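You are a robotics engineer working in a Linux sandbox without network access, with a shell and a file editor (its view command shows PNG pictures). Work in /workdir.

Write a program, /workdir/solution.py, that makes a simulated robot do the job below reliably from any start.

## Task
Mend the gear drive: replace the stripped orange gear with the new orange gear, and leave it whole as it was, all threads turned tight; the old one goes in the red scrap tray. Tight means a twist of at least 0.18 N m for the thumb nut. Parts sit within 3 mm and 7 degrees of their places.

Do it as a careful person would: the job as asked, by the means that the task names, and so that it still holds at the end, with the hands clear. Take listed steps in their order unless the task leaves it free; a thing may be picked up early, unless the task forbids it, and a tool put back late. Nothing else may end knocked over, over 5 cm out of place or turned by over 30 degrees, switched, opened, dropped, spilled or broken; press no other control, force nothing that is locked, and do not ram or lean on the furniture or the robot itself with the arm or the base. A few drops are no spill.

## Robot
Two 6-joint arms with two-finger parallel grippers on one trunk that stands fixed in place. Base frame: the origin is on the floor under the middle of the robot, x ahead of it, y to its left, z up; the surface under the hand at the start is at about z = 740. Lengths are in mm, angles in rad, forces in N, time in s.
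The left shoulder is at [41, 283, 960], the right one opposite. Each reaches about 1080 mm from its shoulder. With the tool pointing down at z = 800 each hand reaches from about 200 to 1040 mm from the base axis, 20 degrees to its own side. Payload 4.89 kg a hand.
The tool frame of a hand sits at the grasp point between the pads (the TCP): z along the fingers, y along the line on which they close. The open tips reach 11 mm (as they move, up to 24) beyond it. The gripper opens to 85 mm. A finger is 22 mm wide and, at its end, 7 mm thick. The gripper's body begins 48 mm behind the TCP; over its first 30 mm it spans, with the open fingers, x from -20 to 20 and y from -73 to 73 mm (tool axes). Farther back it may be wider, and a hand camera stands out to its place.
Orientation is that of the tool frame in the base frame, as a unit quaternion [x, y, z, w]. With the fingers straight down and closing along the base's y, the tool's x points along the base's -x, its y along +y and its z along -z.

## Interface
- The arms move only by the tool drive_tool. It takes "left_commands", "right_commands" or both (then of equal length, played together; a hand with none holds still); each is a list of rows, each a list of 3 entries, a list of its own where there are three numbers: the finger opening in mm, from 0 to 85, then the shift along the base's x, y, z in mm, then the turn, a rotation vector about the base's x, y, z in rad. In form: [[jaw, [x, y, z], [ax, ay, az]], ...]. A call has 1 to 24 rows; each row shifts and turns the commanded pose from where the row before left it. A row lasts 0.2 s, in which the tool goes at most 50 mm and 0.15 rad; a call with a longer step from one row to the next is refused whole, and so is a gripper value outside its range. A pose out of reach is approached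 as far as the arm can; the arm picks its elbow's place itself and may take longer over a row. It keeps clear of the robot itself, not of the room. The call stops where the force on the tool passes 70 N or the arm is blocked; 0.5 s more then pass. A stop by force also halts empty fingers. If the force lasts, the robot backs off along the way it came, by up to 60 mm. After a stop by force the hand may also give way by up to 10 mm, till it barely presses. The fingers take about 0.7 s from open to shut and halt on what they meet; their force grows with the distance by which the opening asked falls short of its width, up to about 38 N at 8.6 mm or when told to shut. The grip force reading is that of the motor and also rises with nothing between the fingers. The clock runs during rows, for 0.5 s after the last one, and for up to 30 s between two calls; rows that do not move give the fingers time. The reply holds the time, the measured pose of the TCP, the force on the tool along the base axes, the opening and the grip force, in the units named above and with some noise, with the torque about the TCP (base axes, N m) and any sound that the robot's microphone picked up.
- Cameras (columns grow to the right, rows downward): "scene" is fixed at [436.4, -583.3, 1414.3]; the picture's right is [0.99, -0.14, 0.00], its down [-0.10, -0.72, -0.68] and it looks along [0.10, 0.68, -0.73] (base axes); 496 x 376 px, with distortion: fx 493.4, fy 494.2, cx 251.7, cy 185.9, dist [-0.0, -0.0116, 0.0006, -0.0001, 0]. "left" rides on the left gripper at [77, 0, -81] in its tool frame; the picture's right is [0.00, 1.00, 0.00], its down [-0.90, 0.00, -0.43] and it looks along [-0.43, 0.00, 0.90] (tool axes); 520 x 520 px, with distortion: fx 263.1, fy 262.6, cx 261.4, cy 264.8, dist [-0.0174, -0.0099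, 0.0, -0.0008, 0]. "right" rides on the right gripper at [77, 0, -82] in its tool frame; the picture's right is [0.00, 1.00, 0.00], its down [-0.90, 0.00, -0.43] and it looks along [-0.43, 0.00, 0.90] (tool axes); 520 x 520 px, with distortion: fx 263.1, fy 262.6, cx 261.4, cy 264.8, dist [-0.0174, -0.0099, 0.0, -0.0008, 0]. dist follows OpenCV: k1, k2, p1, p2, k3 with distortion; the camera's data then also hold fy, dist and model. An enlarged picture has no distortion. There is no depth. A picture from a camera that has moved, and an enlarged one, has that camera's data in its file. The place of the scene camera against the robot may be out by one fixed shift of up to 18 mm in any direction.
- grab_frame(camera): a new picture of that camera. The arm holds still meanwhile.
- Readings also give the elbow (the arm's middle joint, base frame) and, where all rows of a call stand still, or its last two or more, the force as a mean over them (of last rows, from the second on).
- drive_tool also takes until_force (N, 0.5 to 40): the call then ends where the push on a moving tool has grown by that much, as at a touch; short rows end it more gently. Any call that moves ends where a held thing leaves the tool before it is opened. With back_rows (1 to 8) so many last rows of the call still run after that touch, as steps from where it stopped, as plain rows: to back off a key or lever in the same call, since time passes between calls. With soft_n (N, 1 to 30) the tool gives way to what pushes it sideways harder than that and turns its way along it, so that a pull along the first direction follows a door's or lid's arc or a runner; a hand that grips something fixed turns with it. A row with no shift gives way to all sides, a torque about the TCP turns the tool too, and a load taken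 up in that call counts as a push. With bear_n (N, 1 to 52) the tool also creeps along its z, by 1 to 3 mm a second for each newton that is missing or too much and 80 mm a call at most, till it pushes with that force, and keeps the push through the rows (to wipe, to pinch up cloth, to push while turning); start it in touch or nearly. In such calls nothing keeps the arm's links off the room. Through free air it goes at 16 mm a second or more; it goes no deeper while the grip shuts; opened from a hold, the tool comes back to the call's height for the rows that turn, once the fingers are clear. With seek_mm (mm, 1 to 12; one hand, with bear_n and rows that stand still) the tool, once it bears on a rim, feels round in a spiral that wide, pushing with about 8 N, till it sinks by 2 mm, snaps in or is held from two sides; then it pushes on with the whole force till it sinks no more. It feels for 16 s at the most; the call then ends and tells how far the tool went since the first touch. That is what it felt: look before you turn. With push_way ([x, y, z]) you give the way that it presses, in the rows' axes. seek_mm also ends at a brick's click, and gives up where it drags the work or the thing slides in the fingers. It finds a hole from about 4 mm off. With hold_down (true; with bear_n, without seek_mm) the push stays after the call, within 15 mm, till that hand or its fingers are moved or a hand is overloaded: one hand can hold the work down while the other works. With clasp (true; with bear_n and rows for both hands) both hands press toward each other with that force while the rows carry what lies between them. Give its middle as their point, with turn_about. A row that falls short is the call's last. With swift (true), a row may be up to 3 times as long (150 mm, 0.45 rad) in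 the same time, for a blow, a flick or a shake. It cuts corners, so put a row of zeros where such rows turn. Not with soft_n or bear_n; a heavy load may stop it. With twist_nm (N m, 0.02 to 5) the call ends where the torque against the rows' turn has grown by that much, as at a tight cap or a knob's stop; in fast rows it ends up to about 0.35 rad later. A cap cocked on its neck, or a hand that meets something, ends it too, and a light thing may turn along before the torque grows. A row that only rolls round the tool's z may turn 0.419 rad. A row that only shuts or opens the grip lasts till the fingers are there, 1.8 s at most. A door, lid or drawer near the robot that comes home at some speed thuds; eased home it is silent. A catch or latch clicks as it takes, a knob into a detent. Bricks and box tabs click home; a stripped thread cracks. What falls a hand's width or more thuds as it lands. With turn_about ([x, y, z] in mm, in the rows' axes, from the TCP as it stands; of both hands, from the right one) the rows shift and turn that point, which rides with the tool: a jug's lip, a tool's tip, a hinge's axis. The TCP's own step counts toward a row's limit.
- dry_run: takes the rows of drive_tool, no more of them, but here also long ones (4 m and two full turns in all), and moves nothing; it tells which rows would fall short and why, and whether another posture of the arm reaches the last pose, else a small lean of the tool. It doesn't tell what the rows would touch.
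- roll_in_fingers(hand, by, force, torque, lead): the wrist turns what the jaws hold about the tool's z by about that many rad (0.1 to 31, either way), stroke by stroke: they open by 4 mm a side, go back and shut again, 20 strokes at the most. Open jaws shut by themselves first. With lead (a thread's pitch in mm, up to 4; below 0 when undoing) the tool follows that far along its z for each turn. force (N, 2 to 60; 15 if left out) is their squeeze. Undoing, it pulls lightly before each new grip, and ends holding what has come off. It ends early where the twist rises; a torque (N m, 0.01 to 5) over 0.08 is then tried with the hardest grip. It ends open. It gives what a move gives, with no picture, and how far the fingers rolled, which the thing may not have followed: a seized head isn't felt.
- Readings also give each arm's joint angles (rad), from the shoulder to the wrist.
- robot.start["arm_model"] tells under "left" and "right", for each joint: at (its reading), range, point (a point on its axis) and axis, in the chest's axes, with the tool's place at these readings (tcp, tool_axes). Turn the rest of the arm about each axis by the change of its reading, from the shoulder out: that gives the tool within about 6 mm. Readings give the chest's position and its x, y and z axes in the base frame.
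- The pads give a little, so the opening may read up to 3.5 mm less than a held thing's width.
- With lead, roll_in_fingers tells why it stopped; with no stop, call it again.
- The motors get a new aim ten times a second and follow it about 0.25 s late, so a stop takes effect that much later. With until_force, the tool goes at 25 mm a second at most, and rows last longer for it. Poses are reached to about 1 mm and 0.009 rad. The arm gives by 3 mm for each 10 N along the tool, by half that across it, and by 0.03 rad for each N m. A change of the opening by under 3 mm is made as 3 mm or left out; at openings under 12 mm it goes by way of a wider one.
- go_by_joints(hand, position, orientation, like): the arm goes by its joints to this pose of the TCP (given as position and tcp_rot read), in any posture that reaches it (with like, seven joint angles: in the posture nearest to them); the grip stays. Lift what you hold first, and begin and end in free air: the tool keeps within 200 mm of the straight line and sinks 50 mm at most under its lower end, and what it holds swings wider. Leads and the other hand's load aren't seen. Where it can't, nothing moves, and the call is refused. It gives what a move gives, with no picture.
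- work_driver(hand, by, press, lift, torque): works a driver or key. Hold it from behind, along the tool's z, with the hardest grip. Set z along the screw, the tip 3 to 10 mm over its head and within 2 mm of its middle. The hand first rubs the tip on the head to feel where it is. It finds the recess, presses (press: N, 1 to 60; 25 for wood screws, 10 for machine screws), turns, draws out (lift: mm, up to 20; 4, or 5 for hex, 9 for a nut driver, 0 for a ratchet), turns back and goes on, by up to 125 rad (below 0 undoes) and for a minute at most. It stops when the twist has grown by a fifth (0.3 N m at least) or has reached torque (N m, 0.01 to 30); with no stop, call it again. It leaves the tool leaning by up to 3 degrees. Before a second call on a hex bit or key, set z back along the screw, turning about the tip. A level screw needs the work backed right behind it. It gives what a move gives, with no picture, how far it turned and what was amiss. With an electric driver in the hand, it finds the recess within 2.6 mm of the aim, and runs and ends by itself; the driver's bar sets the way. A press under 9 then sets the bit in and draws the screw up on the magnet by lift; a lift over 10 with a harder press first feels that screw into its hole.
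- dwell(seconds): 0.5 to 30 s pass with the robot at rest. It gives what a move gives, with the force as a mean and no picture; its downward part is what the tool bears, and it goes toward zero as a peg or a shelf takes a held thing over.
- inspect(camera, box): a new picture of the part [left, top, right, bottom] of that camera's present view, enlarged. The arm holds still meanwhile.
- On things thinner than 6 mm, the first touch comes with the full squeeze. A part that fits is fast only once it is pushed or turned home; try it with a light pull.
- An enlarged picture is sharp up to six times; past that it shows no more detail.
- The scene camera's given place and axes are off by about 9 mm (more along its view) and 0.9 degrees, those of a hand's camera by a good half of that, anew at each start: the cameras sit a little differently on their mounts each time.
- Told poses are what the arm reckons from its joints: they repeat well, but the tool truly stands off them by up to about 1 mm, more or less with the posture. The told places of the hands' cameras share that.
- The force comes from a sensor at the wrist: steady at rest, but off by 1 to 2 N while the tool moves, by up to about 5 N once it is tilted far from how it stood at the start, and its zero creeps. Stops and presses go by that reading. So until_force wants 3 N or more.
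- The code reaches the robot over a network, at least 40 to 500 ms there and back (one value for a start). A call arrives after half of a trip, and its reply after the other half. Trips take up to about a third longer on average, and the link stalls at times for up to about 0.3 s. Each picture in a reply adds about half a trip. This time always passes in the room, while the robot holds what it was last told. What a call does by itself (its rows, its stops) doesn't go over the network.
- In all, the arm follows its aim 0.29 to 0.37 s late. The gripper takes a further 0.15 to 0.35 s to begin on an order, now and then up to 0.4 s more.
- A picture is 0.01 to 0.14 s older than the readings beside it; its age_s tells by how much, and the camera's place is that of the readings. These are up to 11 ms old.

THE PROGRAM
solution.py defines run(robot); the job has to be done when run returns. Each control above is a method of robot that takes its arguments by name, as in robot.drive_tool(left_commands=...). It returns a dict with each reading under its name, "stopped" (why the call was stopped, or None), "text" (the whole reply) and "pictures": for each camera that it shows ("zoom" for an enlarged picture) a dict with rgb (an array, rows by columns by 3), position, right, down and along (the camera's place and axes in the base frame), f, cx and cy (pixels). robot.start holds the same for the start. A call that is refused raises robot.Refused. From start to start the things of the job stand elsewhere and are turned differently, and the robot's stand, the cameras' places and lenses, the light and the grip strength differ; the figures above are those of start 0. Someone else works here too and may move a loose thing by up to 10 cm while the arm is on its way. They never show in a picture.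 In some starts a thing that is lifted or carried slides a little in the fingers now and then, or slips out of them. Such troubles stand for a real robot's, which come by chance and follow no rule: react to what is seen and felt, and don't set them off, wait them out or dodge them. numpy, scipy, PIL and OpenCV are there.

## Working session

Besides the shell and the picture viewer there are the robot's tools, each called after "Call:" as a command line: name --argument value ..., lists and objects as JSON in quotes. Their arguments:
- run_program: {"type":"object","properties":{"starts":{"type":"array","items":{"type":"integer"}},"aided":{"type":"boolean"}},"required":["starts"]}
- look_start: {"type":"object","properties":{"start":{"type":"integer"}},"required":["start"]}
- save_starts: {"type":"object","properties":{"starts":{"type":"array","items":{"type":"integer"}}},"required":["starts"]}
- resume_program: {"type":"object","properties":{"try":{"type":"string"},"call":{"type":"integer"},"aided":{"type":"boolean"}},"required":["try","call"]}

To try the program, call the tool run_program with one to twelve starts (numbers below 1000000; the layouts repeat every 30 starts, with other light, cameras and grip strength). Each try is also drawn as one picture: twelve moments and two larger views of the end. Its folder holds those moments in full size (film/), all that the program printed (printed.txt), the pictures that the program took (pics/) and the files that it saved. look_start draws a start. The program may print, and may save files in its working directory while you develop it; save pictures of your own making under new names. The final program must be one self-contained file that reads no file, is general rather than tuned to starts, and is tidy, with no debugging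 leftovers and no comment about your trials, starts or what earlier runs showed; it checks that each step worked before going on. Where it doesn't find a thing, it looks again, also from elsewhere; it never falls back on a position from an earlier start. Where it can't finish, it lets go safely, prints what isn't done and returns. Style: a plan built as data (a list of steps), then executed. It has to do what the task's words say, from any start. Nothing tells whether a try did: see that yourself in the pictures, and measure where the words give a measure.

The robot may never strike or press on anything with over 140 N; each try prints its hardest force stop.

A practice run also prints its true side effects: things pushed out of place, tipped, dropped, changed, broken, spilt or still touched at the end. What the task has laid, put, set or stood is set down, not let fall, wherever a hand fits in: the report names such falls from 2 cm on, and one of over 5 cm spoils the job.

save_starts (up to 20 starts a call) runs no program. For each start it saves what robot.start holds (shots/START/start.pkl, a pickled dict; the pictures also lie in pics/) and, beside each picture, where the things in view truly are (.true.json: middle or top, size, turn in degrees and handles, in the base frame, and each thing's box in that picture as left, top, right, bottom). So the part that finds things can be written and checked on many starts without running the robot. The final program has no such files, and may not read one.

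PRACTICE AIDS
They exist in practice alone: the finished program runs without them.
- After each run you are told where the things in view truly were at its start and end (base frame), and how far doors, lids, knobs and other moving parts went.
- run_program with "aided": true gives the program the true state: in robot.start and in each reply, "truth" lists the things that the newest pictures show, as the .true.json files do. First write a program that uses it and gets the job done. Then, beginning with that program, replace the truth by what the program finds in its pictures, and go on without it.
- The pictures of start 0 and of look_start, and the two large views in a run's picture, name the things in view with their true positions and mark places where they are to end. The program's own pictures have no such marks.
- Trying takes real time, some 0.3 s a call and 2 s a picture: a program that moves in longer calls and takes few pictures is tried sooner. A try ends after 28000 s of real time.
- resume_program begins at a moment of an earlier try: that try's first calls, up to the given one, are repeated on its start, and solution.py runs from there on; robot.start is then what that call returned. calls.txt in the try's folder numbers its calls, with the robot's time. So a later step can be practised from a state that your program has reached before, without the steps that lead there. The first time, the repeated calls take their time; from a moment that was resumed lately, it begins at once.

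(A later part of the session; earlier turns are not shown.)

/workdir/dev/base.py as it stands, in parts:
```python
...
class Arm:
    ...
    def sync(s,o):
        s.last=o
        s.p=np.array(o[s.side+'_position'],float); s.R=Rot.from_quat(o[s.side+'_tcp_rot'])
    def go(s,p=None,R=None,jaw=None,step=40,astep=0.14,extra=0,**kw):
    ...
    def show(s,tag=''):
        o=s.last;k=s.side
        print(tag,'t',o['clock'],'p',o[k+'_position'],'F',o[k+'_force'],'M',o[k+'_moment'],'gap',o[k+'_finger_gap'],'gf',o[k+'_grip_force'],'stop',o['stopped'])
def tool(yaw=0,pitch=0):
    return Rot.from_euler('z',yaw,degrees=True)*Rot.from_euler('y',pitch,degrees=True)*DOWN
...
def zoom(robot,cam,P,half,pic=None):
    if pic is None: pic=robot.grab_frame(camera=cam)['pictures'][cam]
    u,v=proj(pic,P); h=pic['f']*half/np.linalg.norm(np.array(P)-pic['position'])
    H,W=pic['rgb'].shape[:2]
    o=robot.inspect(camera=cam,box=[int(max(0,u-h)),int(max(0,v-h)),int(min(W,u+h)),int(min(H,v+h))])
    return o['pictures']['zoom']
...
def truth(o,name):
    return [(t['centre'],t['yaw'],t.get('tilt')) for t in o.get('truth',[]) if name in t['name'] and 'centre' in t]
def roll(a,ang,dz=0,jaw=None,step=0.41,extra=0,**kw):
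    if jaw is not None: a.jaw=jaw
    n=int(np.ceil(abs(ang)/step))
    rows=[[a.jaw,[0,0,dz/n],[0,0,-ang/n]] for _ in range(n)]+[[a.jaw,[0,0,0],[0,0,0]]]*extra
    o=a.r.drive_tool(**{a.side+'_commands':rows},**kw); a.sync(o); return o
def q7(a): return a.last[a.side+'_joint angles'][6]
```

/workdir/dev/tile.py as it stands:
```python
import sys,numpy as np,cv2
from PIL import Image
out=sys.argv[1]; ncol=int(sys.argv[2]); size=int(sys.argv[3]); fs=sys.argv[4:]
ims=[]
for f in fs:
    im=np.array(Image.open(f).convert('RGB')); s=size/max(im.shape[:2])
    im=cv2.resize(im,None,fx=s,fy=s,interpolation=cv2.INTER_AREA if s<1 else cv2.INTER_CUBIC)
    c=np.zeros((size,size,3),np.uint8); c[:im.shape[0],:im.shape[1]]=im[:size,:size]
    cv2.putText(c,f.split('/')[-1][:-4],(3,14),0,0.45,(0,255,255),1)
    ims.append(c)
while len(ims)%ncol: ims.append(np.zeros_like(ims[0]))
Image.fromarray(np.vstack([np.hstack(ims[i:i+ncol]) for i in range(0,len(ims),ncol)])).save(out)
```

Call:
run_program --starts '[0]' --aided true

```text
start 0: the program ran to its end; ended at 91 s after 47 calls; force stops 0; side effects: gd base was pushed out of place; gd nut1 is still touched; picture: runs/005_start0/film.png
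truly, at the start (base frame, mm): small green gear middle [540.0, -13.0, 782.0], turned -70.0 degrees; new orange gear middle [563.0, -246.0, 752.0], turned -132.0 degrees; large blue gear middle [540.0, -107.0, 782.0], turned -90.0 degrees; wooden strip middle [540.0, -60.0, 792.0], turned -90.0 degrees; thumb nut middle [540.0, 32.0, 802.0], turned -90.0 degrees; thumb nut middle [540.0, -152.0, 802.0], turned -90.0 degrees; stripped orange gear middle [540.0, -56.0, 782.0], turned -90.0 degrees; red scrap tray top [545.0, 175.0, 752.0], turned -90.0 degrees; red scrap tray middle [545.0, 175.0, 760.0], turned -90.0 degrees; drive base middle [540.0, -60.0, 777.0], turned -90.0 degrees; black work board middle [505.0, -60.0, 747.0], turned -90.0 degrees; gear drive leaflet middle [828.0, 41.0, 873.0], turned -84.0 degrees; yellow painting t-shirt middle [705.0, 471.0, 775.0], its own corners (two of the hem, then the upper outer ends) [[710.0, 552.0, 742.0], [728.0, 476.0, 741.0], [607.0, 455.0, 741.0], [778.0, 532.0, 743.0]], the middle of its top edge [652.0, 379.0, 742.0], 17% lying open
truly, at the end (base frame, mm): small green gear middle [558.0, -289.0, 798.0], turned 117.0 degrees; large blue gear middle [547.0, -196.0, 798.0], turned 97.0 degrees; wooden strip middle [552.0, -242.0, 808.0], turned 97.0 degrees; thumb nut middle [564.0, -334.0, 818.0], turned 97.0 degrees; thumb nut middle [541.0, -151.0, 823.0], turned -129.0 degrees; stripped orange gear middle [553.0, -247.0, 798.0], turned 97.0 degrees; red scrap tray top [545.0, 175.0, 752.0], turned -90.0 degrees; drive base middle [553.0, -242.0, 793.0], turned 97.0 degrees; black work board middle [505.0, -60.0, 747.0], turned -90.0 degrees; red scrap tray middle [545.0, 175.0, 760.0], turned -90.0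 degrees; gear drive leaflet middle [828.0, 41.0, 873.0], turned -84.0 degrees; yellow painting t-shirt middle [705.0, 471.0, 775.0], its own corners (two of the hem, then the upper outer ends) [[710.0, 552.0, 742.0], [728.0, 476.0, 741.0], [607.0, 455.0, 741.0], [778.0, 532.0, 743.0]], the middle of its top edge [652.0, 379.0, 742.0], 17% lying open
 F [-0.6, 0.2, -0.7] M [-0.08, -0.07, -0.02] gap 27.5 gf 38.1 stop None
-2.876 [-0.08, -0.44, -0.47]
[([540.0, 33.0, 802.0], -90.0, 0), ([540.0, -151.0, 803.0], -126.0, 0)]
  pull t 13.8 p [539.9, -151.4, 824.2] F [-0.5, 0.3, -1.5] M [-0.18, -0.06, 0.0] gap 27.5 gf 37.3 stop None
grip t 21.6 p [539.9, -151.0, 823.0] F [-0.5, 1.3, 0.1] M [-0.2, -0.09, 0.0] gap 25.9 gf 38.1 stop None
undone t 25.6 p [540.1, -151.4, 824.1] F [-1.0, 0.5, -0.3] M [-0.16, -0.14, -0.01] gap 25.9 gf 37.7 stop None
-2.871 [-0.65, -0.63, -0.57]
[([540.0, 33.0, 802.0], -90.0, 0), ([540.0, -151.0, 805.0], -157.0, 0)]
  pull t 27.4 p [540.2, -151.6, 825.8] F [-0.6, 1.1, -1.4] M [-0.29, -0.07, -0.02] gap 25.9 gf 38.0 stop None
grip t 35.4 p [540.1, -151.2, 824.2] F [-0.8, 1.4, 0.1] M [-0.13, -0.09, -0.01] gap 27.3 gf 38.2 stop None
undone t 39.4 p [539.8, -151.6, 825.6] F [-0.5, 0.1, 0.0] M [-0.06, -0.05, -0.03] gap 25.9 gf 37.5 stop None
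-2.873 [-0.44, -0.14, -0.16]
[([540.0, 32.0, 802.0], -90.0, 0), ([540.0, -152.0, 805.0], 158.0, 0)]
  pull t 41.2 p [539.9, -151.6, 826.9] F [-0.2, 0.4, -0.7] M [-0.19, -0.02, 0.0] gap 25.9 gf 38.0 stop None
grip t 49.0 p [540.2, -151.5, 826.1] F [0.1, -0.1, 0.8] M [-0.09, 0.01, 0.0] gap 27.3 gf 37.7 stop None
undone t 53.0 p [540.3, -151.6, 827.1] F [-0.7, 0.6, -0.1] M [-0.1, -0.1, -0.03] gap 27.3 gf 37.5 stop None
-2.88 [-0.73, 0.59, 0.03]
[([540.0, 32.0, 802.0], -90.0, 0), ([540.0, -152.0, 806.0], 123.0, 0)]
  pull t 54.8 p [540.5, -151.6, 827.8] F [-0.6, 0.9, -1.4] M [-0.16, -0.07, -0.01] gap 27.3 gf 37.6 stop None
grip t 62.8 p [540.2, -151.1, 827.5] F [-0.9, 0.8, 0.4] M [-0.12, -0.12, 0.0] gap 28.1 gf 37.4 stop None
undone t 66.8 p [540.4, -151.4, 828.5] F [-0.8, 0.9, 0.1] M [-0.18, -0.13, -0.01] gap 28.1 gf 37.3 stop None
-2.876 [-0.19, -0.69, -0.28]
[([540.0, 33.0, 802.0], -90.0, 0), ([540.0, -151.0, 807.0], 87.0, 0)]
  pull t 68.5 p [540.2, -151.6, 829.5] F [-0.2, 0.9, -1.4] M [-0.28, -0.03, -0.01] gap 28.1 gf 37.3 stop None
grip t 76.4 p [539.7, -151.6, 828.4] F [-1.1, 0.6, 0.2] M [-0.04, -0.09, -0.01] gap 28.1 gf 37.6 stop None
undone t 80.4 p [539.9, -151.3, 829.5] F [0.3, 0.6, -0.2] M [-0.15, -0.04, -0.01] gap 28.1 gf 37.8 stop None
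-2.876 [-0.02, 0.11, -0.63]
[([539.0, 33.0, 802.0], -90.0, 0), ([540.0, -151.0, 808.0], 51.0, 0)]
  pull t 82.2 p [539.9, -151.6, 831.0] F [-0.2, 0.5, -1.6] M [-0.2, -0.01, 0.0] gap 28.1 gf 37.8 stop None
lift t 85.1 p [540.0, -151.2, 844.7] F [-0.3, 0.5, -1.7] M [-0.2, -0.03, -0.01] gap 27.5 gf 37.7 stop None
```

```bash
cd /workdir; cat dev/base.py > solution.py; cat >> solution.py <<'E'
def unscrew(robot,a,x,y):
    a.go([x,y,860],jaw=40,extra=1)
    a.go([x,y,821.5],step=10,extra=2)
    roll(a,round((2.5-q7(a))/0.6283)*0.6283)
    for i in range(8):
        a.go(jaw=10,extra=1)
        o=roll(a,-5.655,dz=0.9)
        if i>=5:
            o=robot.dwell(seconds=0.5); f0=o['right_mean force'][2]
            o=robot.drive_tool(right_commands=[[10,[0,0,2.5],[0,0,0]]]+[[10,[0,0,0],[0,0,0]]]*2); o=robot.dwell(seconds=0.5); print(i,'pull',f0,o['right_mean force'][2],o['right_position'])
            print(truth(robot.grab_frame(camera='right'),'nut'))
            o=robot.drive_tool(right_commands=[[10,[0,0,-2.5],[0,0,0]]]); a.sync(o)
        if i==7: break
        a.go(jaw=38,extra=1)
        roll(a,5.655)
    a.go(a.p+[0,0,20],step=3); a.show('lift')
    zoom(robot,'right',a.p+[0,0,-25],40)
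    a.go(a.p+[0,0,10],R=tool(0))
def setdown(robot,a,x,y,z,jaw):
    a.go([x,y,a.p[2]]); a.go([x,y,z+6],step=25); a.go([x,y,z-8],step=2,until_force=4); a.show('down')
    a.go(jaw=jaw,extra=3); a.go([x,y,a.p[2]+40]); zoom(robot,'right',[x,y,755],40); a.go([x,y,860])
def run(robot):
    l=Arm(robot,'left'); l.go([450,450,1100])
    a=Arm(robot,'right')
    unscrew(robot,a,540,-152); setdown(robot,a,440,-60,774,42)
    unscrew(robot,a,540,32); setdown(robot,a,440,20,774,42)
    a.go([560,-60,880],extra=1)
    pic=robot.grab_frame(camera='right')['pictures']['right']
    for y in (-152,32): zoom(robot,'right',[540,y,795],22,pic)
    a.go([540,-60,860],tool(-90),jaw=32,extra=1); print(q7(a))
    a.go([540,-60,815],step=20); a.go([540,-60,806],step=2,until_force=4); a.show('touch gear')
    a.go(a.p+[0,0,2]); a.go(jaw=5,extra=2); a.show('strip')
    a.go(a.p+[0,0,25],step=3); a.show('lifted')
    o=robot.grab_frame(camera='right'); print(truth(o,'strip'),truth(o,'base'))
    a.go([540,-60,860]); setdown(robot,a,370,-60,772,32)
    a.go([560,-60,880],tool(0),extra=1)
    pic=robot.grab_frame(camera='right')['pictures']['right']
    for y in (-152,-106,-56,-13,32): zoom(robot,'right',[540,y,790],32,pic)
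    a.go([540,-55.5,860],tool(-90),jaw=68,extra=1)
    a.go([540,-55.5,798.5],step=10,extra=1); a.go(jaw=40,extra=3); a.show('gear')
    a.go(a.p+[0,0,25],step=3); a.show('lifted')
    o=robot.grab_frame(camera='right'); print(truth(o,'gear'),truth(o,'base'))
    a.go([540,-55.5,860]); setdown(robot,a,545,175,772,66)
    a.go([490,-60,850],tool(0,-35),extra=2,jaw=85)
    pic=robot.grab_frame(camera='right')['pictures']['right']
    for y in (-152,-56,32): zoom(robot,'right',[540,y,790],30,pic)
    a.go([560,-60,880],tool(0),extra=1)
E
```

```text
(no output)
```

Call:
run_program --starts '[0]' --aided true

```text
start 0: the program crashed; ended at 257 s after 145 calls; force stops 0; side effects: none; picture: runs/006_start0/film.png
truly, at the start (base frame, mm): small green gear middle [540.0, -13.0, 782.0], turned -70.0 degrees; new orange gear middle [563.0, -246.0, 752.0], turned -132.0 degrees; large blue gear middle [540.0, -107.0, 782.0], turned -90.0 degrees; wooden strip middle [540.0, -60.0, 792.0], turned -90.0 degrees; thumb nut middle [540.0, 32.0, 802.0], turned -90.0 degrees; thumb nut middle [540.0, -152.0, 802.0], turned -90.0 degrees; stripped orange gear middle [540.0, -56.0, 782.0], turned -90.0 degrees; red scrap tray top [545.0, 175.0, 752.0], turned -90.0 degrees; red scrap tray middle [545.0, 175.0, 760.0], turned -90.0 degrees; drive base middle [540.0, -60.0, 777.0], turned -90.0 degrees; black work board middle [505.0, -60.0, 747.0], turned -90.0 degrees; gear drive leaflet middle [828.0, 41.0, 873.0], turned -84.0 degrees; yellow painting t-shirt middle [705.0, 471.0, 775.0], its own corners (two of the hem, then the upper outer ends) [[710.0, 552.0, 742.0], [728.0, 476.0, 741.0], [607.0, 455.0, 741.0], [778.0, 532.0, 743.0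]], the middle of its top edge [652.0, 379.0, 742.0], 17% lying open
truly, at the end (base frame, mm): small green gear middle [540.0, -13.0, 782.0], turned -70.0 degrees; new orange gear middle [563.0, -246.0, 752.0], turned -132.0 degrees; large blue gear middle [539.0, -106.0, 782.0], turned -90.0 degrees; wooden strip middle [539.0, -59.0, 792.0], turned -90.0 degrees; thumb nut middle [440.0, 20.0, 755.0], turned -40.0 degrees; thumb nut middle [440.0, -59.0, 755.0], turned -18.0 degrees; stripped orange gear middle [540.0, -55.0, 782.0], turned -90.0 degrees; red scrap tray top [545.0, 175.0, 752.0], turned -90.0 degrees; black work board middle [505.0, -60.0, 747.0], turned -90.0 degrees; drive base middle [539.0, -59.0, 777.0], turned -90.0 degrees; red scrap tray middle [545.0, 175.0, 760.0], turned -90.0 degrees; yellow painting t-shirt middle [705.0, 471.0, 775.0], its own corners (two of the hem, then the upper outer ends) [[710.0, 552.0, 742.0], [728.0, 476.0, 741.0], [607.0, 455.0, 741.0], [778.0, 532.0, 743.0]], the middle of its top edge [652.0, 379.0, 742.0], 17% lying open
01] gap 27.3 gf 37.7 stop None
down t 110.6 p [440.2, -59.4, 778.6] F [0.1, 0.9, 0.8] M [-0.11, -0.01, 0.02] gap 26.7 gf 37.9 stop stopped in row 3 (right hand): the force on the tool changed by as much as was asked; the commanded pose now lies on the row's line, as far along as the tool got
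5 pull -0.32 -2.56 [539.7, 32.9, 832.5]
[([539.0, 33.0, 810.0], 32.0, 0), ([440.0, -59.0, 755.0], -18.0, 0)]
6 pull -0.15 -0.59 [539.5, 32.9, 833.8]
[([539.0, 33.0, 811.0], -4.0, 0), ([440.0, -59.0, 755.0], -18.0, 0)]
7 pull -0.41 -0.86 [539.3, 32.9, 835.6]
[([539.0, 33.0, 812.0], -40.0, 0), ([440.0, -59.0, 755.0], -18.0, 0)]
lift t 219.0 p [539.2, 33.4, 853.6] F [-0.6, -0.1, -1.1] M [0.01, -0.06, 0.0] gap 25.9 gf 37.7 stop None
down t 224.5 p [440.1, 20.3, 778.8] F [-0.9, 0.7, 0.2] M [-0.06, -0.12, 0.03] gap 25.9 gf 38.1 stop stopped in row 3 (right hand): the force on the tool changed by as much as was asked; the commanded pose now lies on the row's line, as far along as the tool got
-3.058
touch gear t 239.3 p [506.0, -25.3, 840.9] F [-0.7, 0.2, 0.2] M [-0.03, -0.1, 0.02] gap 32.1 gf 0.1 stop None
strip t 242.3 p [506.2, -25.2, 843.2] F [-0.8, 0.0, 0.2] M [0.0, -0.08, 0.01] gap 4.1 gf 0.0 stop None
lifted t 244.9 p [505.7, -25.8, 867.7] F [0.0, 0.5, -0.2] M [-0.05, 0.02, 0.02] gap 4.1 gf 0.1 stop None
[([539.0, -59.0, 792.0], -90.0, 0), ([540.0, -55.0, 782.0], -90.0, 0)] [([539.0, -59.0, 777.0], -90.0, 0)]
down t 251.0 p [369.8, -59.6, 772.3] F [-0.6, 0.2, 0.6] M [-0.02, -0.11, 0.03] gap 4.1 gf 0.1 stop stopped in row 5 (right hand): the force on the tool changed by as much as was asked; the commanded pose now lies on the row's line, as far along as the tool got
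Traceback (most recent call last):
  File "solution.py", line 85, in run
    for y in (-152,-106,-56,-13,32): zoom(robot,'right',[540,y,790],32,pic)
                                     ~~~~^^^^^^^^^^^^^^^^^^^^^^^^^^^^^^^^^^
  File "solution.py", line 36, in zoom
    o=robot.inspect(camera=cam,box=[int(max(0,u-h)),int(max(0,v-h)),int(min(W,u+h)),int(min(H,v+h))])
Refused: 535 is not a number from 0 to 520
```

```bash
cd /workdir; R=runs/006_start0; head -8 $R/printed.txt | cut -c1-150; ls $R/pics | grep png | tr '\n' ' '; python3 dev/tile.py dev/t.png 4 400 $R/pics/*zoom.png; grep -n -v drive_tool $R/calls.txt | tail -22 | tr '\n' ';'
```

```text
5 pull -0.67 -1.92 [540.4, -152.2, 832.3]
[([540.0, 32.0, 804.0], -90.0, 0), ([540.0, -152.0, 810.0], 59.0, 0)]
6 pull 0.06 -0.36 [539.8, -152.0, 834.2]
[([539.0, 32.0, 802.0], -90.0, 0), ([540.0, -152.0, 812.0], 23.0, 0)]
7 pull -0.66 -0.71 [540.1, -151.7, 835.3]
[([539.0, 32.0, 802.0], -90.0, 0), ([540.0, -152.0, 812.0], -14.0, 0)]
lift t 104.8 p [539.6, -151.7, 852.9] F [-0.9, 0.1, -0.9] M [0.0, -0.1, 0.01] gap 27.3 gf 37.7 stop None
down t 110.6 p [440.2, -59.4, 778.6] F [0.1, 0.9, 0.8] M [-0.11, -0.01, 0.02] gap 26.7 gf 37.9 stop stopped in row 3 (right hand): the force on the to
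000_left.png 000_right.png 000_scene.png 042_right.png 054_right.png 065_right.png 069_right.png 070_zoom.png 078_right.png 079_zoom.png 117_right.png 127_right.png 138_right.png 141_right.png 142_zoom.png 150_right.png 151_zoom.png 154_right.png 155_zoom.png 156_zoom.png 165_right.png 173_right.png 174_zoom.png 177_right.png 59:59 114.0 s grab_frame;60:60 114.1 s inspect;87:87 182.3 s dwell;89:89 184.9 s dwell;90:90 185.0 s grab_frame;96:96 197.7 s dwell;98:98 200.2 s dwell;99:99 200.3 s grab_frame;105:105 213.1 s dwell;107:107 215.6 s dwell;108:108 215.7 s grab_frame;111:111 219.1 s grab_frame;112:112 219.3 s inspect;119:119 227.8 s grab_frame;120:120 228.0 s inspect;123:123 230.6 s grab_frame;124:124 230.8 s inspect;125:125 230.9 s inspect;133:133 245.1 s grab_frame;140:140 254.6 s grab_frame;141:141 254.8 s inspect;144:144 257.1 s grab_frame;
```

View /workdir/dev/t.png

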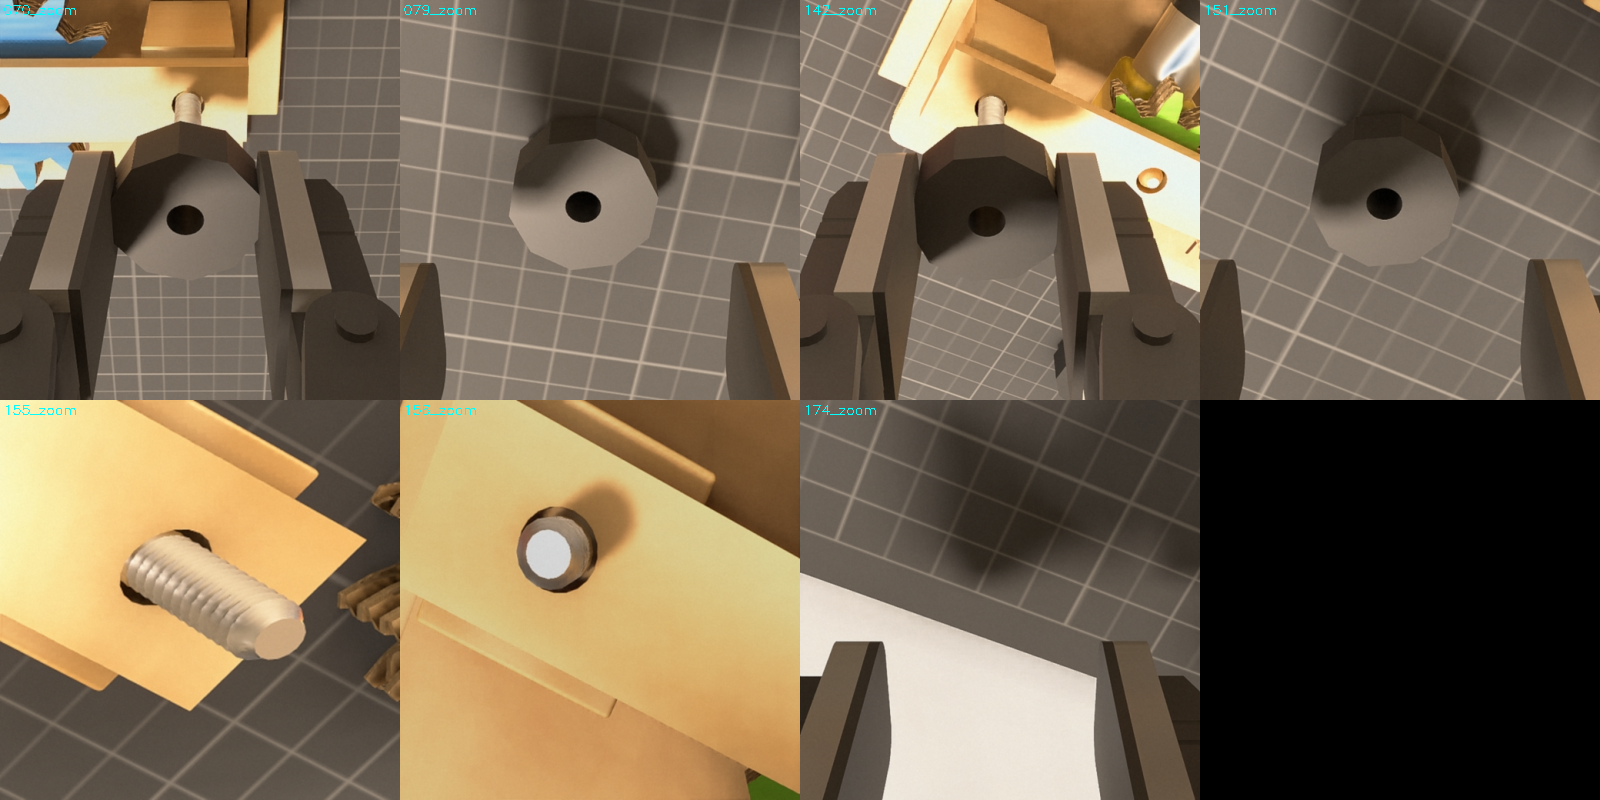

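```bash
cd /workdir; cat > dev/base.py <<'E'
import numpy as np, cv2, pickle
from scipy.spatial.transform import Rotation as Rot
from PIL import Image
DOWN = Rot.from_quat([0,1,0,0])
def tool(yaw=0,pitch=0):
    return Rot.from_euler('z',yaw,degrees=True)*Rot.from_euler('y',pitch,degrees=True)*DOWN
class Arm:
    def __init__(s, robot, side):
        s.r=robot; s.side=side; s.sync(robot.start); s.jaw=min(85,robot.start[side+'_finger_gap'])
    def sync(s,o):
        s.last=o
        s.p=np.array(o[s.side+'_position'],float); s.R=Rot.from_quat(o[s.side+'_tcp_rot'])
        q=o[s.side+'_joint angles']; m=(s.R*DOWN.inv()).as_matrix(); y=np.arctan2(-m[0,1],m[1,1])
        g=q[0]-q[6] if s.side=='right' else q[6]-q[0]
        s.yaw=np.degrees(y+2*np.pi*np.round((g-y)/2/np.pi)); s.q7=q[6]
    def rows(s,rows,**kw):
        while rows:
            o=s.r.drive_tool(**{s.side+'_commands':rows[:24]},**kw); rows=rows[24:]
            if o['stopped']: break
        s.sync(o); return o
    def go(s,p=None,yaw=None,pitch=0,jaw=None,step=40,extra=0,**kw):
        p=s.p if p is None else np.array(p,float); yaw=s.yaw if yaw is None else yaw
        if jaw is not None: s.jaw=jaw
        d=p-s.p; dy=np.radians(yaw-s.yaw)
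        w=(tool(s.yaw,pitch)*s.R.inv()).as_rotvec()
        pure=np.linalg.norm(d)<1.5 and np.linalg.norm(w)<0.02
        n=max(1,int(np.ceil(np.linalg.norm(d)/step)),int(np.ceil((abs(dy)+np.linalg.norm(w))/0.14)))
        rows=[]
        for i in range(n):
            A=Rot.from_euler('z',dy*i/n)*Rot.from_rotvec(w*i/n); B=Rot.from_euler('z',dy*(i+1)/n)*Rot.from_rotvec(w*(i+1)/n)
            rows.append([s.jaw,(d/n).tolist(),(B*A.inv()).as_rotvec().tolist()])
        return s.rows(rows+[[s.jaw,[0,0,0],[0,0,0]]]*extra,**kw)
    def show(s,tag=''):
        o=s.last;k=s.side
        print(tag,'t',o['clock'],'p',o[k+'_position'],'yaw %.2f'%s.yaw,'F',o[k+'_force'],'M',o[k+'_moment'],'gap',o[k+'_finger_gap'],'gf',o[k+'_grip_force'],(o['stopped'] or '')[:70])
def proj(pic,P):
    d=np.array(P,float)-pic['position']
    x=d@pic['right']/(d@pic['along']); y=d@pic['down']/(d@pic['along'])
    return pic['cx']+pic['f']*x, pic['cy']+pic.get('fy',pic['f'])*y
def zoom(robot,cam,P,half,pic=None):
    if pic is None: pic=robot.grab_frame(camera=cam)['pictures'][cam]
    u,v=proj(pic,P); h=pic['f']*half/np.linalg.norm(np.array(P)-pic['position'])
    H,W=pic['rgb'].shape[:2]
    u=np.clip(u,h,W-h); v=np.clip(v,h,H-h)
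    o=robot.inspect(camera=cam,box=[int(u-h),int(v-h),int(u+h),int(v+h)])
    return o['pictures']['zoom']
def short(o):
    print('   >>',[l for l in o['text'].split('\n') if not l.startswith(('left_','chest','right_joint','right_elbow','right_tcp','right_mean'))])
def truth(o,name):
    return [(t['centre'],t['yaw'],t.get('tilt')) for t in o.get('truth',[]) if name in t['name'] and 'centre' in t]
def roll(a,ang,dz=0,jaw=None,step=0.41,extra=0,**kw):
    if jaw is not None: a.jaw=jaw
    n=int(np.ceil(abs(ang)/step))
    return a.rows([[a.jaw,[0,0,dz/n],[0,0,-ang/n]] for _ in range(n)]+[[a.jaw,[0,0,0],[0,0,0]]]*extra,**kw)
E
cat dev/base.py > solution.py; cat >> solution.py <<'E'
def setdown(robot,a,x,y,z,jaw):
    a.go([x,y,a.p[2]]); a.go([x,y,z+6],step=25); a.go([x,y,z-8],step=2,until_force=4); a.show('down')
    a.go(jaw=jaw,extra=3); a.go([x,y,a.p[2]+40]); zoom(robot,'right',[x,y,755],60); a.go([x,y,860])
def run(robot):
    a=Arm(robot,'right'); print(a.yaw,a.q7)
    a.go([440,20,870]); a.go([539.3,-59.3,860],90,jaw=32,extra=1)
    for k in range(4):
        a.show('settle'); print((tool(90)*a.R.inv()).as_rotvec().round(4)); a.go([539.3,-59.3,860],90)
    for d in ([.3,0,0],[.3,0,0],[.3,0,0],[-.3,0,0],[-.3,0,0],[-.3,0,0],[0,.3,0],[0,.3,0],[0,-.3,0],[0,-.3,0]):
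        p=a.p; a.rows([[a.jaw,d,[0,0,0]]]); print(d,(a.p-p).round(1))
    a.go([539.3,-59.3,815],90,step=20); a.go([539.3,-59.3,806],step=2,until_force=4); a.show('touch gear')
    a.go(a.p+[0,0,2]); a.go(jaw=5,extra=2); a.show('strip')
    a.go(a.p+[0,0,25],step=3); a.show('lifted')
    o=robot.grab_frame(camera='right'); print(truth(o,'strip'),truth(o,'base'))
    a.go([540,-60,860]); setdown(robot,a,370,-60,772,32)
    a.go([560,-60,880],0,extra=1)
    pic=robot.grab_frame(camera='right')['pictures']['right']
    for y in (-152,-106,-56,-13,32): zoom(robot,'right',[540,y,790],32,pic)
    a.go([539.5,-55,860],90,jaw=68,extra=1)
    a.go([539.5,-55,798.5],step=10,extra=1); a.go(jaw=40,extra=3); a.show('gear')
    a.go(a.p+[0,0,25],step=3); a.show('lifted')
    o=robot.grab_frame(camera='right'); print(truth(o,'gear'),truth(o,'base'))
    a.go([540,-55.5,860]); setdown(robot,a,545,175,772,66)
    a.go([490,-60,870],0,jaw=85); a.go([490,-60,850],0,-35,extra=2,jaw=85)
    pic=robot.grab_frame(camera='right')['pictures']['right']
    for y in (-152,-56,32): zoom(robot,'right',[540,y,790],30,pic)
    a.go([560,-60,880],0,extra=1)
    zoom(robot,'right',[540,-56,790],45)
    a.go([580,-246,840],0,extra=1)
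    zoom(robot,'right',[563,-246,757],40)
E
```

```text
(no output)
```

Call:
resume_program --try "006_start0" --call 120 --aided true

```text
start 0: the program ran to its end; ended at 303 s after 64 calls; force stops 0; side effects: none; picture: runs/007_start0/film.png
truly, at the start (base frame, mm): small green gear middle [540.0, -13.0, 782.0], turned -70.0 degrees; new orange gear middle [563.0, -246.0, 752.0], turned -132.0 degrees; large blue gear middle [540.0, -107.0, 782.0], turned -90.0 degrees; wooden strip middle [540.0, -60.0, 792.0], turned -90.0 degrees; thumb nut middle [540.0, 32.0, 802.0], turned -90.0 degrees; thumb nut middle [540.0, -152.0, 802.0], turned -90.0 degrees; stripped orange gear middle [540.0, -56.0, 782.0], turned -90.0 degrees; red scrap tray top [545.0, 175.0, 752.0], turned -90.0 degrees; red scrap tray middle [545.0, 175.0, 760.0], turned -90.0 degrees; drive base middle [540.0, -60.0, 777.0], turned -90.0 degrees; black work board middle [505.0, -60.0, 747.0], turned -90.0 degrees; gear drive leaflet middle [828.0, 41.0, 873.0], turned -84.0 degrees; yellow painting t-shirt middle [705.0, 471.0, 775.0], its own corners (two of the hem, then the upper outer ends) [[710.0, 552.0, 742.0], [728.0, 476.0, 741.0], [607.0, 455.0, 741.0], [778.0, 532.0, 743.0]], the middle of its top edge [652.0, 379.0, 742.0], 17% lying open
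truly, at the end (base frame, mm): small green gear middle [540.0, -13.0, 782.0], turned -70.0 degrees; new orange gear middle [563.0, -246.0, 752.0], turned -132.0 degrees; large blue gear middle [539.0, -106.0, 782.0], turned -90.0 degrees; wooden strip middle [371.0, -60.0, 750.0], turned -90.0 degrees; thumb nut middle [440.0, 20.0, 755.0], turned -40.0 degrees; stripped orange gear middle [546.0, 176.0, 756.0], turned -90.0 degrees; red scrap tray top [545.0, 175.0, 752.0], turned -90.0 degrees; drive base middle [540.0, -59.0, 777.0], turned -90.0 degrees; black work board middle [505.0, -60.0, 747.0], turned -90.0 degrees; gear drive leaflet middle [828.0, 41.0, 873.0], turned -84.0 degrees; folded blue t-shirt middle [718.0, -598.0, 750.0], turned -91.0 degrees; yellow painting t-shirt middle [705.0, 471.0, 775.0], its own corners (two of the hem, then the upper outer ends) [[710.0, 552.0, 742.0], [728.0, 476.0, 741.0], [607.0, 455.0, 741.0], [778.0, 532.0, 743.0]], the middle of its top edge [652.0, 379.0, 742.0], 17% lying open; red scrap tray middle [545.0, 175.0, 760.0], turned -90.0 degrees
207.07123067001896 -2.986
settle t 233.3 p [539.3, -59.5, 861.3] yaw 90.16 F [-1.0, 1.1, -0.2] M [-0.17, -0.12, 0.0] gap 32.1 gf 0.0 
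[ 0.0014  0.0014 -0.0028]
settle t 234.3 p [539.3, -59.5, 859.8] yaw 90.16 F [-0.6, 0.9, -0.1] M [-0.12, -0.08, 0.02] gap 32.1 gf 0.1 
[ 0.0014  0.0014 -0.0028]
settle t 235.3 p [539.3, -59.5, 859.8] yaw 90.16 F [-0.8, 0.6, -0.2] M [-0.08, -0.09, 0.01] gap 32.1 gf 0.1 
[ 0.0014  0.0014 -0.0028]
settle t 236.3 p [539.3, -59.5, 859.8] yaw 89.68 F [-0.5, 0.6, -0.1] M [-0.1, -0.06, 0.01] gap 32.1 gf 0.0 
[0.0014 0.0014 0.0057]
[0.3, 0, 0] [ 0.   0.1 -0.4]
[0.3, 0, 0] [0. 0. 0.]
[0.3, 0, 0] [ 1.  -0.1  0. ]
[-0.3, 0, 0] [0. 0. 0.]
[-0.3, 0, 0] [-0.9  0.1 -0.2]
[-0.3, 0, 0] [0. 0. 0.]
[0, 0.3, 0] [0. 0. 0.]
[0, 0.3, 0] [0. 0. 0.]
[0, -0.3, 0] [0. 0. 0.]
[0, -0.3, 0] [0. 0. 0.]
touch gear t 250.6 p [539.4, -59.4, 810.1] yaw 89.84 F [-0.5, 0.5, 1.8] M [-0.05, -0.04, 0.02] gap 32.1 gf 0.3 stopped in row 5 (right hand): the force on the tool changed by as muc
strip t 253.0 p [539.3, -59.4, 812.1] yaw 89.68 F [-0.1, 0.6, 0.7] M [-0.1, 0.01, 0.01] gap 20.0 gf 37.5 
lifted t 255.6 p [539.3, -59.2, 837.2] yaw 89.84 F [-0.1, -0.9, -0.5] M [0.13, 0.0, 0.01] gap 20.0 gf 37.9 
[([540.0, -60.0, 818.0], -90.0, 1), ([540.0, -55.0, 782.0], -90.0, 0)] [([540.0, -59.0, 777.0], -90.0, 0)]
down t 262.0 p [370.5, -59.9, 772.0] yaw 89.84 F [-0.5, 0.5, 0.5] M [-0.08, -0.08, 0.02] gap 20.0 gf 38.0 stopped in row 5 (right hand): the force on the tool changed by as muc
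gear t 278.6 p [539.2, -55.5, 798.4] yaw 90.32 F [-1.0, -0.1, 0.8] M [0.03, -0.14, 0.02] gap 54.8 gf 38.3 
lifted t 281.3 p [539.1, -55.6, 823.9] yaw 90.32 F [-0.8, 0.0, -0.4] M [0.02, -0.1, 0.01] gap 54.8 gf 37.7 
[([540.0, -13.0, 782.0], -70.0, 0), ([563.0, -246.0, 752.0], -132.0, 0), ([539.0, -106.0, 782.0], -90.0, 0), ([539.0, -55.0, 808.0], -90.0, 1), ([828.0, 41.0, 873.0], -84.0, 0)] [([540.0, -59.0, 777.0], -90.0, 0)]
down t 287.9 p [545.7, 175.3, 772.6] yaw 90.16 F [-0.3, 0.6, 2.0] M [-0.05, -0.04, 0.03] gap 54.8 gf 38.0 stopped in row 6 (right hand): the force on the tool changed by as muc
```

```bash
cd /workdir; R=runs/007_start0; ls $R/pics | grep png | tr '\n' ' '; python3 dev/tile.py dev/t.png 4 450 $R/pics/*zoom.png; tail -3 $R/calls.txt
```

```text
152_zoom.png 176_right.png 184_right.png 185_zoom.png 188_right.png 189_zoom.png 190_zoom.png 191_zoom.png 192_zoom.png 193_zoom.png 199_right.png 206_right.png 207_zoom.png 212_right.png 213_zoom.png 214_zoom.png 215_zoom.png 217_right.png 218_zoom.png 220_right.png 221_zoom.png 182 302.8 s drive_tool
183 302.9 s grab_frame
184 303.1 s inspect
```

View /workdir/dev/t.png

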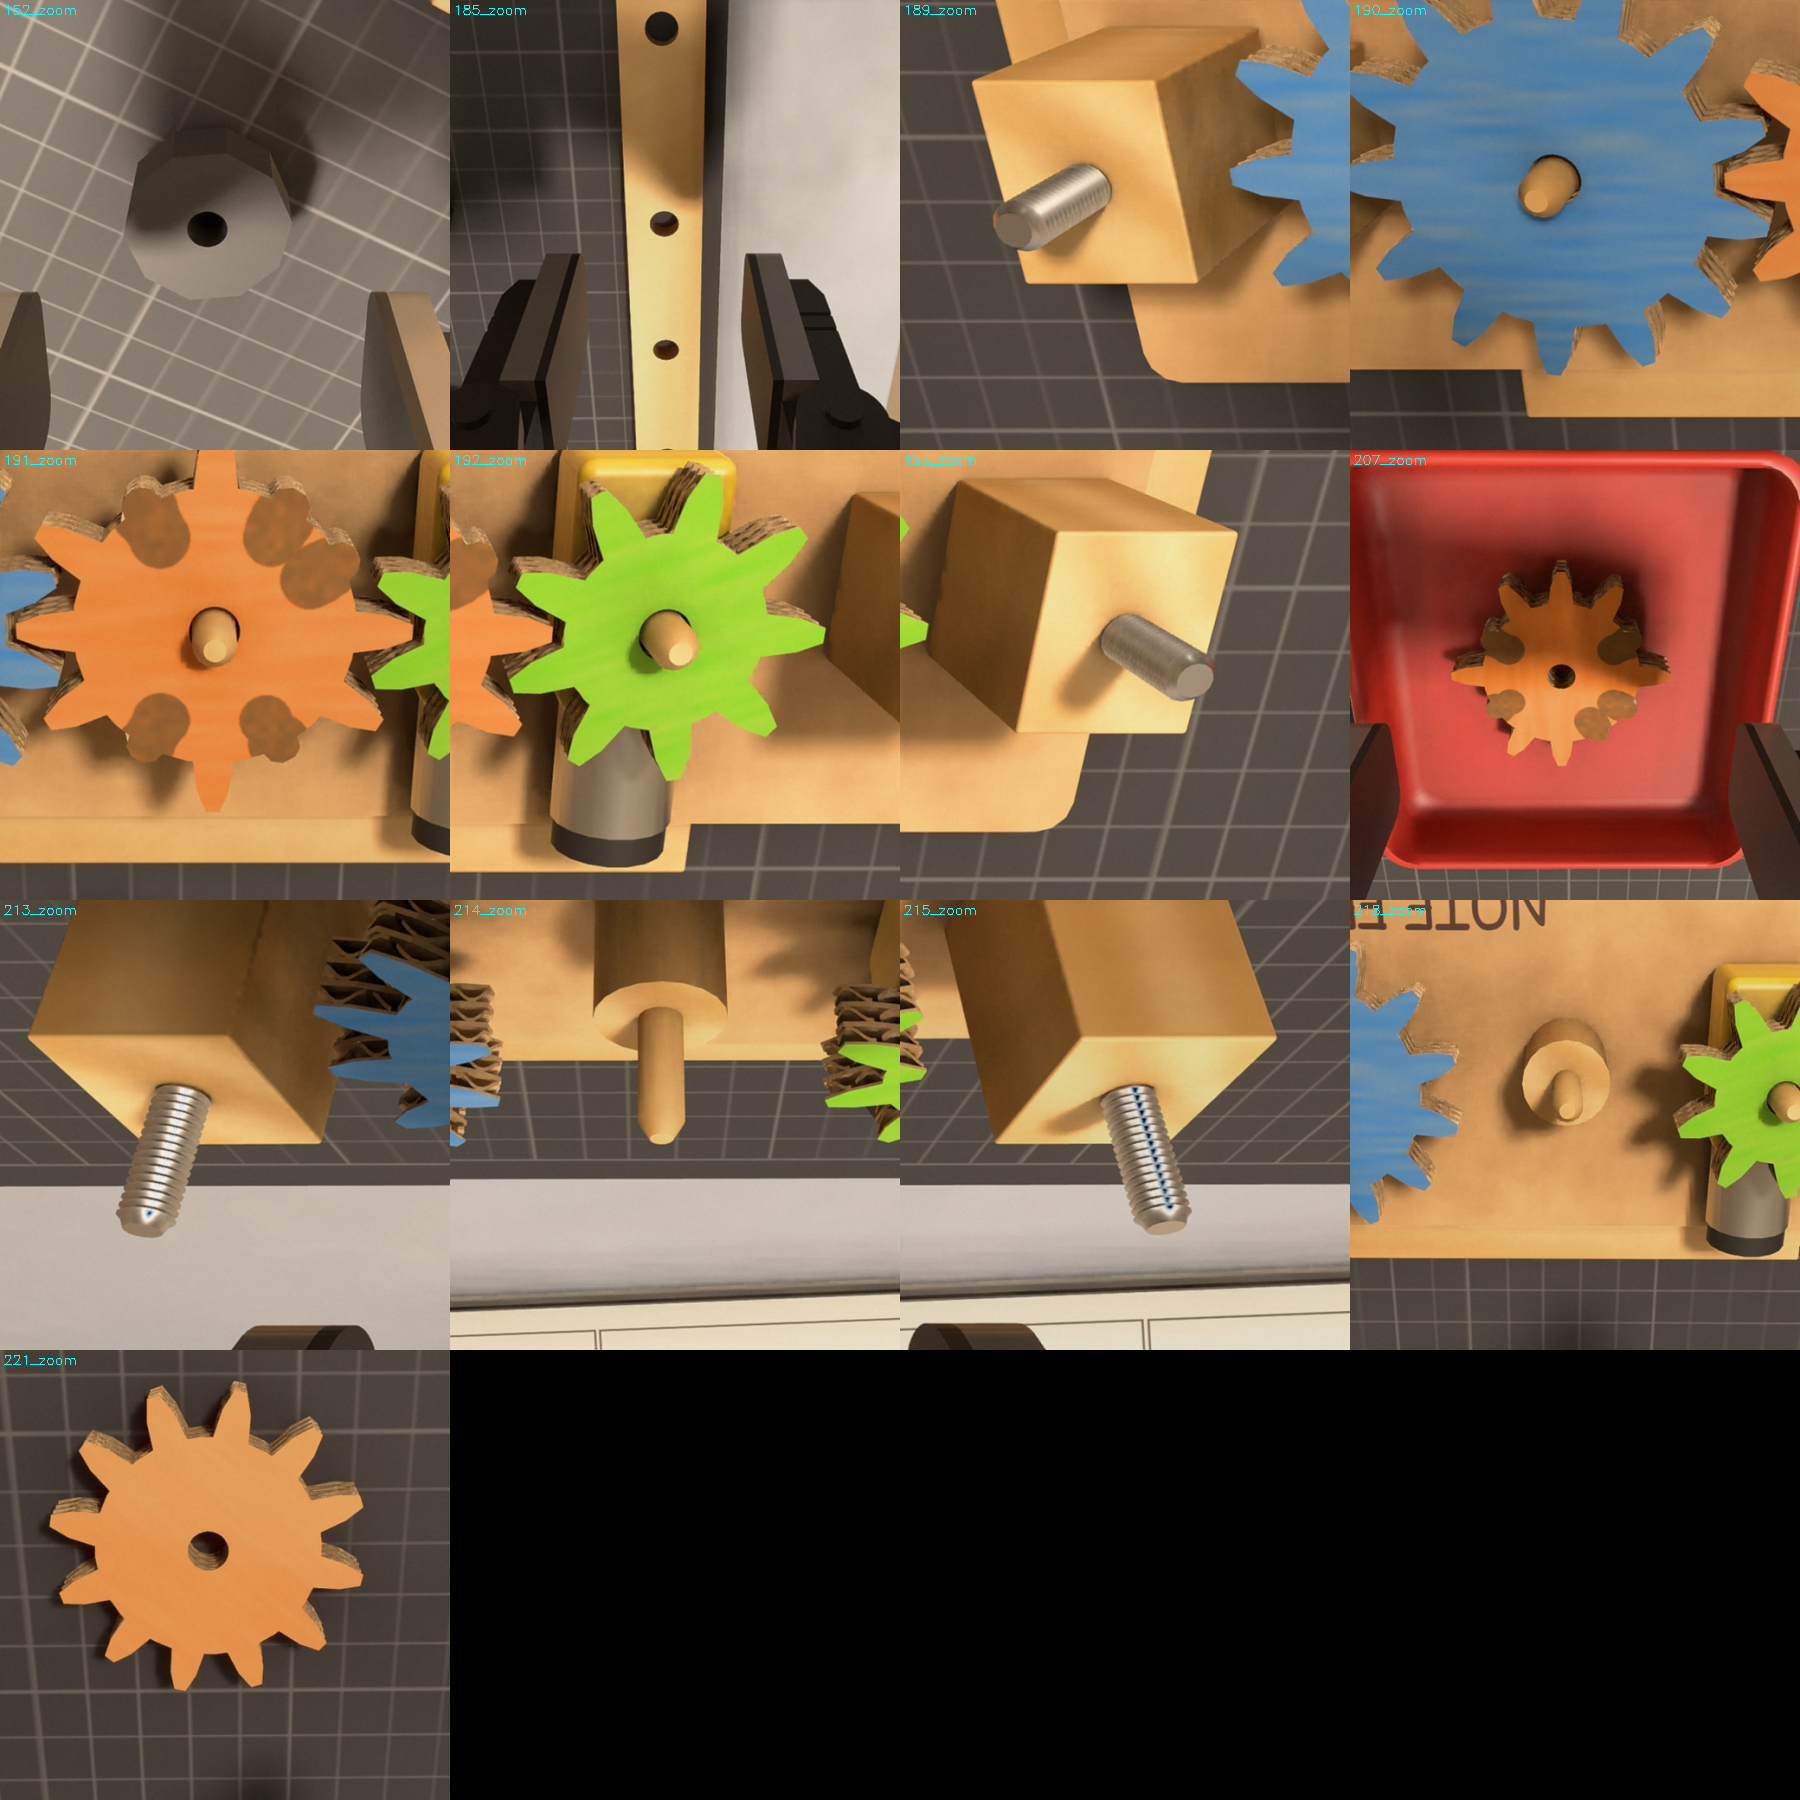

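```bash
cd /workdir; cat dev/base.py > solution.py; cat >> solution.py <<'E'
def tr(robot,*names):
    o=robot.grab_frame(camera='right'); print('   ',[truth(o,n) for n in names]); return o
def run(robot):
    a=Arm(robot,'right')
    p0=a.p.copy(); c=np.zeros(3); rng=np.random.default_rng(0)
    for k in range(10):
        d=rng.uniform(-3,3,3)*[1,1,0]+[0,0,(-1)**k*8]; c+=d
        n=2 if k<6 else 8
        o=a.rows([[85,(d/n).tolist(),[0,0,0]]]*n); print((a.p-p0-c).round(1),o['right_joint angles'],o['right_tcp_rot'])
    # new gear: teeth at -132 + k*30 ; close across two teeth a side
    a.go([563,-246,800],93,jaw=68); a.go([563,-246,768],step=10,extra=1); a.go(jaw=40,extra=3); a.show('gear')
    a.go([563,-246,850],step=20); a.go([540,-55,850],105); tr(robot,'new'); zoom(robot,'right',a.p+[0,0,-11],40)
    a.go([540,-55,820],105); a.go([540,-55,795],105,step=2,until_force=5); a.show('gear down'); tr(robot,'new','blue','green')
    a.go(jaw=64,extra=3); a.go([540,-55,850],step=15); tr(robot,'new'); zoom(robot,'right',[540,-55,787],50)
    a.go([370.7,-60,850],90,jaw=32); a.go([370.7,-60,773],step=15,extra=1); a.go(jaw=5,extra=2); a.show('strip')
    a.go([370.7,-60,850],step=20); a.go([540,-59.3,850],90); tr(robot,'strip','base'); zoom(robot,'right',a.p+[0,0,-20],80)
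    a.go([540,-59.3,836],90); a.go([540,-59.3,808],90,step=2,until_force=5); a.show('strip down'); tr(robot,'strip','base')
    a.go(jaw=32,extra=3); a.go([540,-59.3,860],step=15); tr(robot,'strip')
    a.go([440,-59,860],0,jaw=42); a.go([440,-59,774],step=15,extra=1); a.go(jaw=10,extra=2); a.show('nut')
    a.go([440,-59,860],step=20); a.go([540,-151.4,850],150); tr(robot,'nut','base')
    a.go([540,-151.4,838]); a.go([540,-151.4,815],step=2,until_force=4); a.show('nut down'); tr(robot,'nut')
    for i in range(10):
        o=roll(a,5.655 if i else 5.0,dz=-0.9,twist_nm=0.1); a.show('turn'); tr(robot,'nut')
        if o['stopped']: break
        a.go(jaw=38,extra=1); roll(a,-5.655); a.go(jaw=10,extra=1)
E
```

```text
(no output)
```

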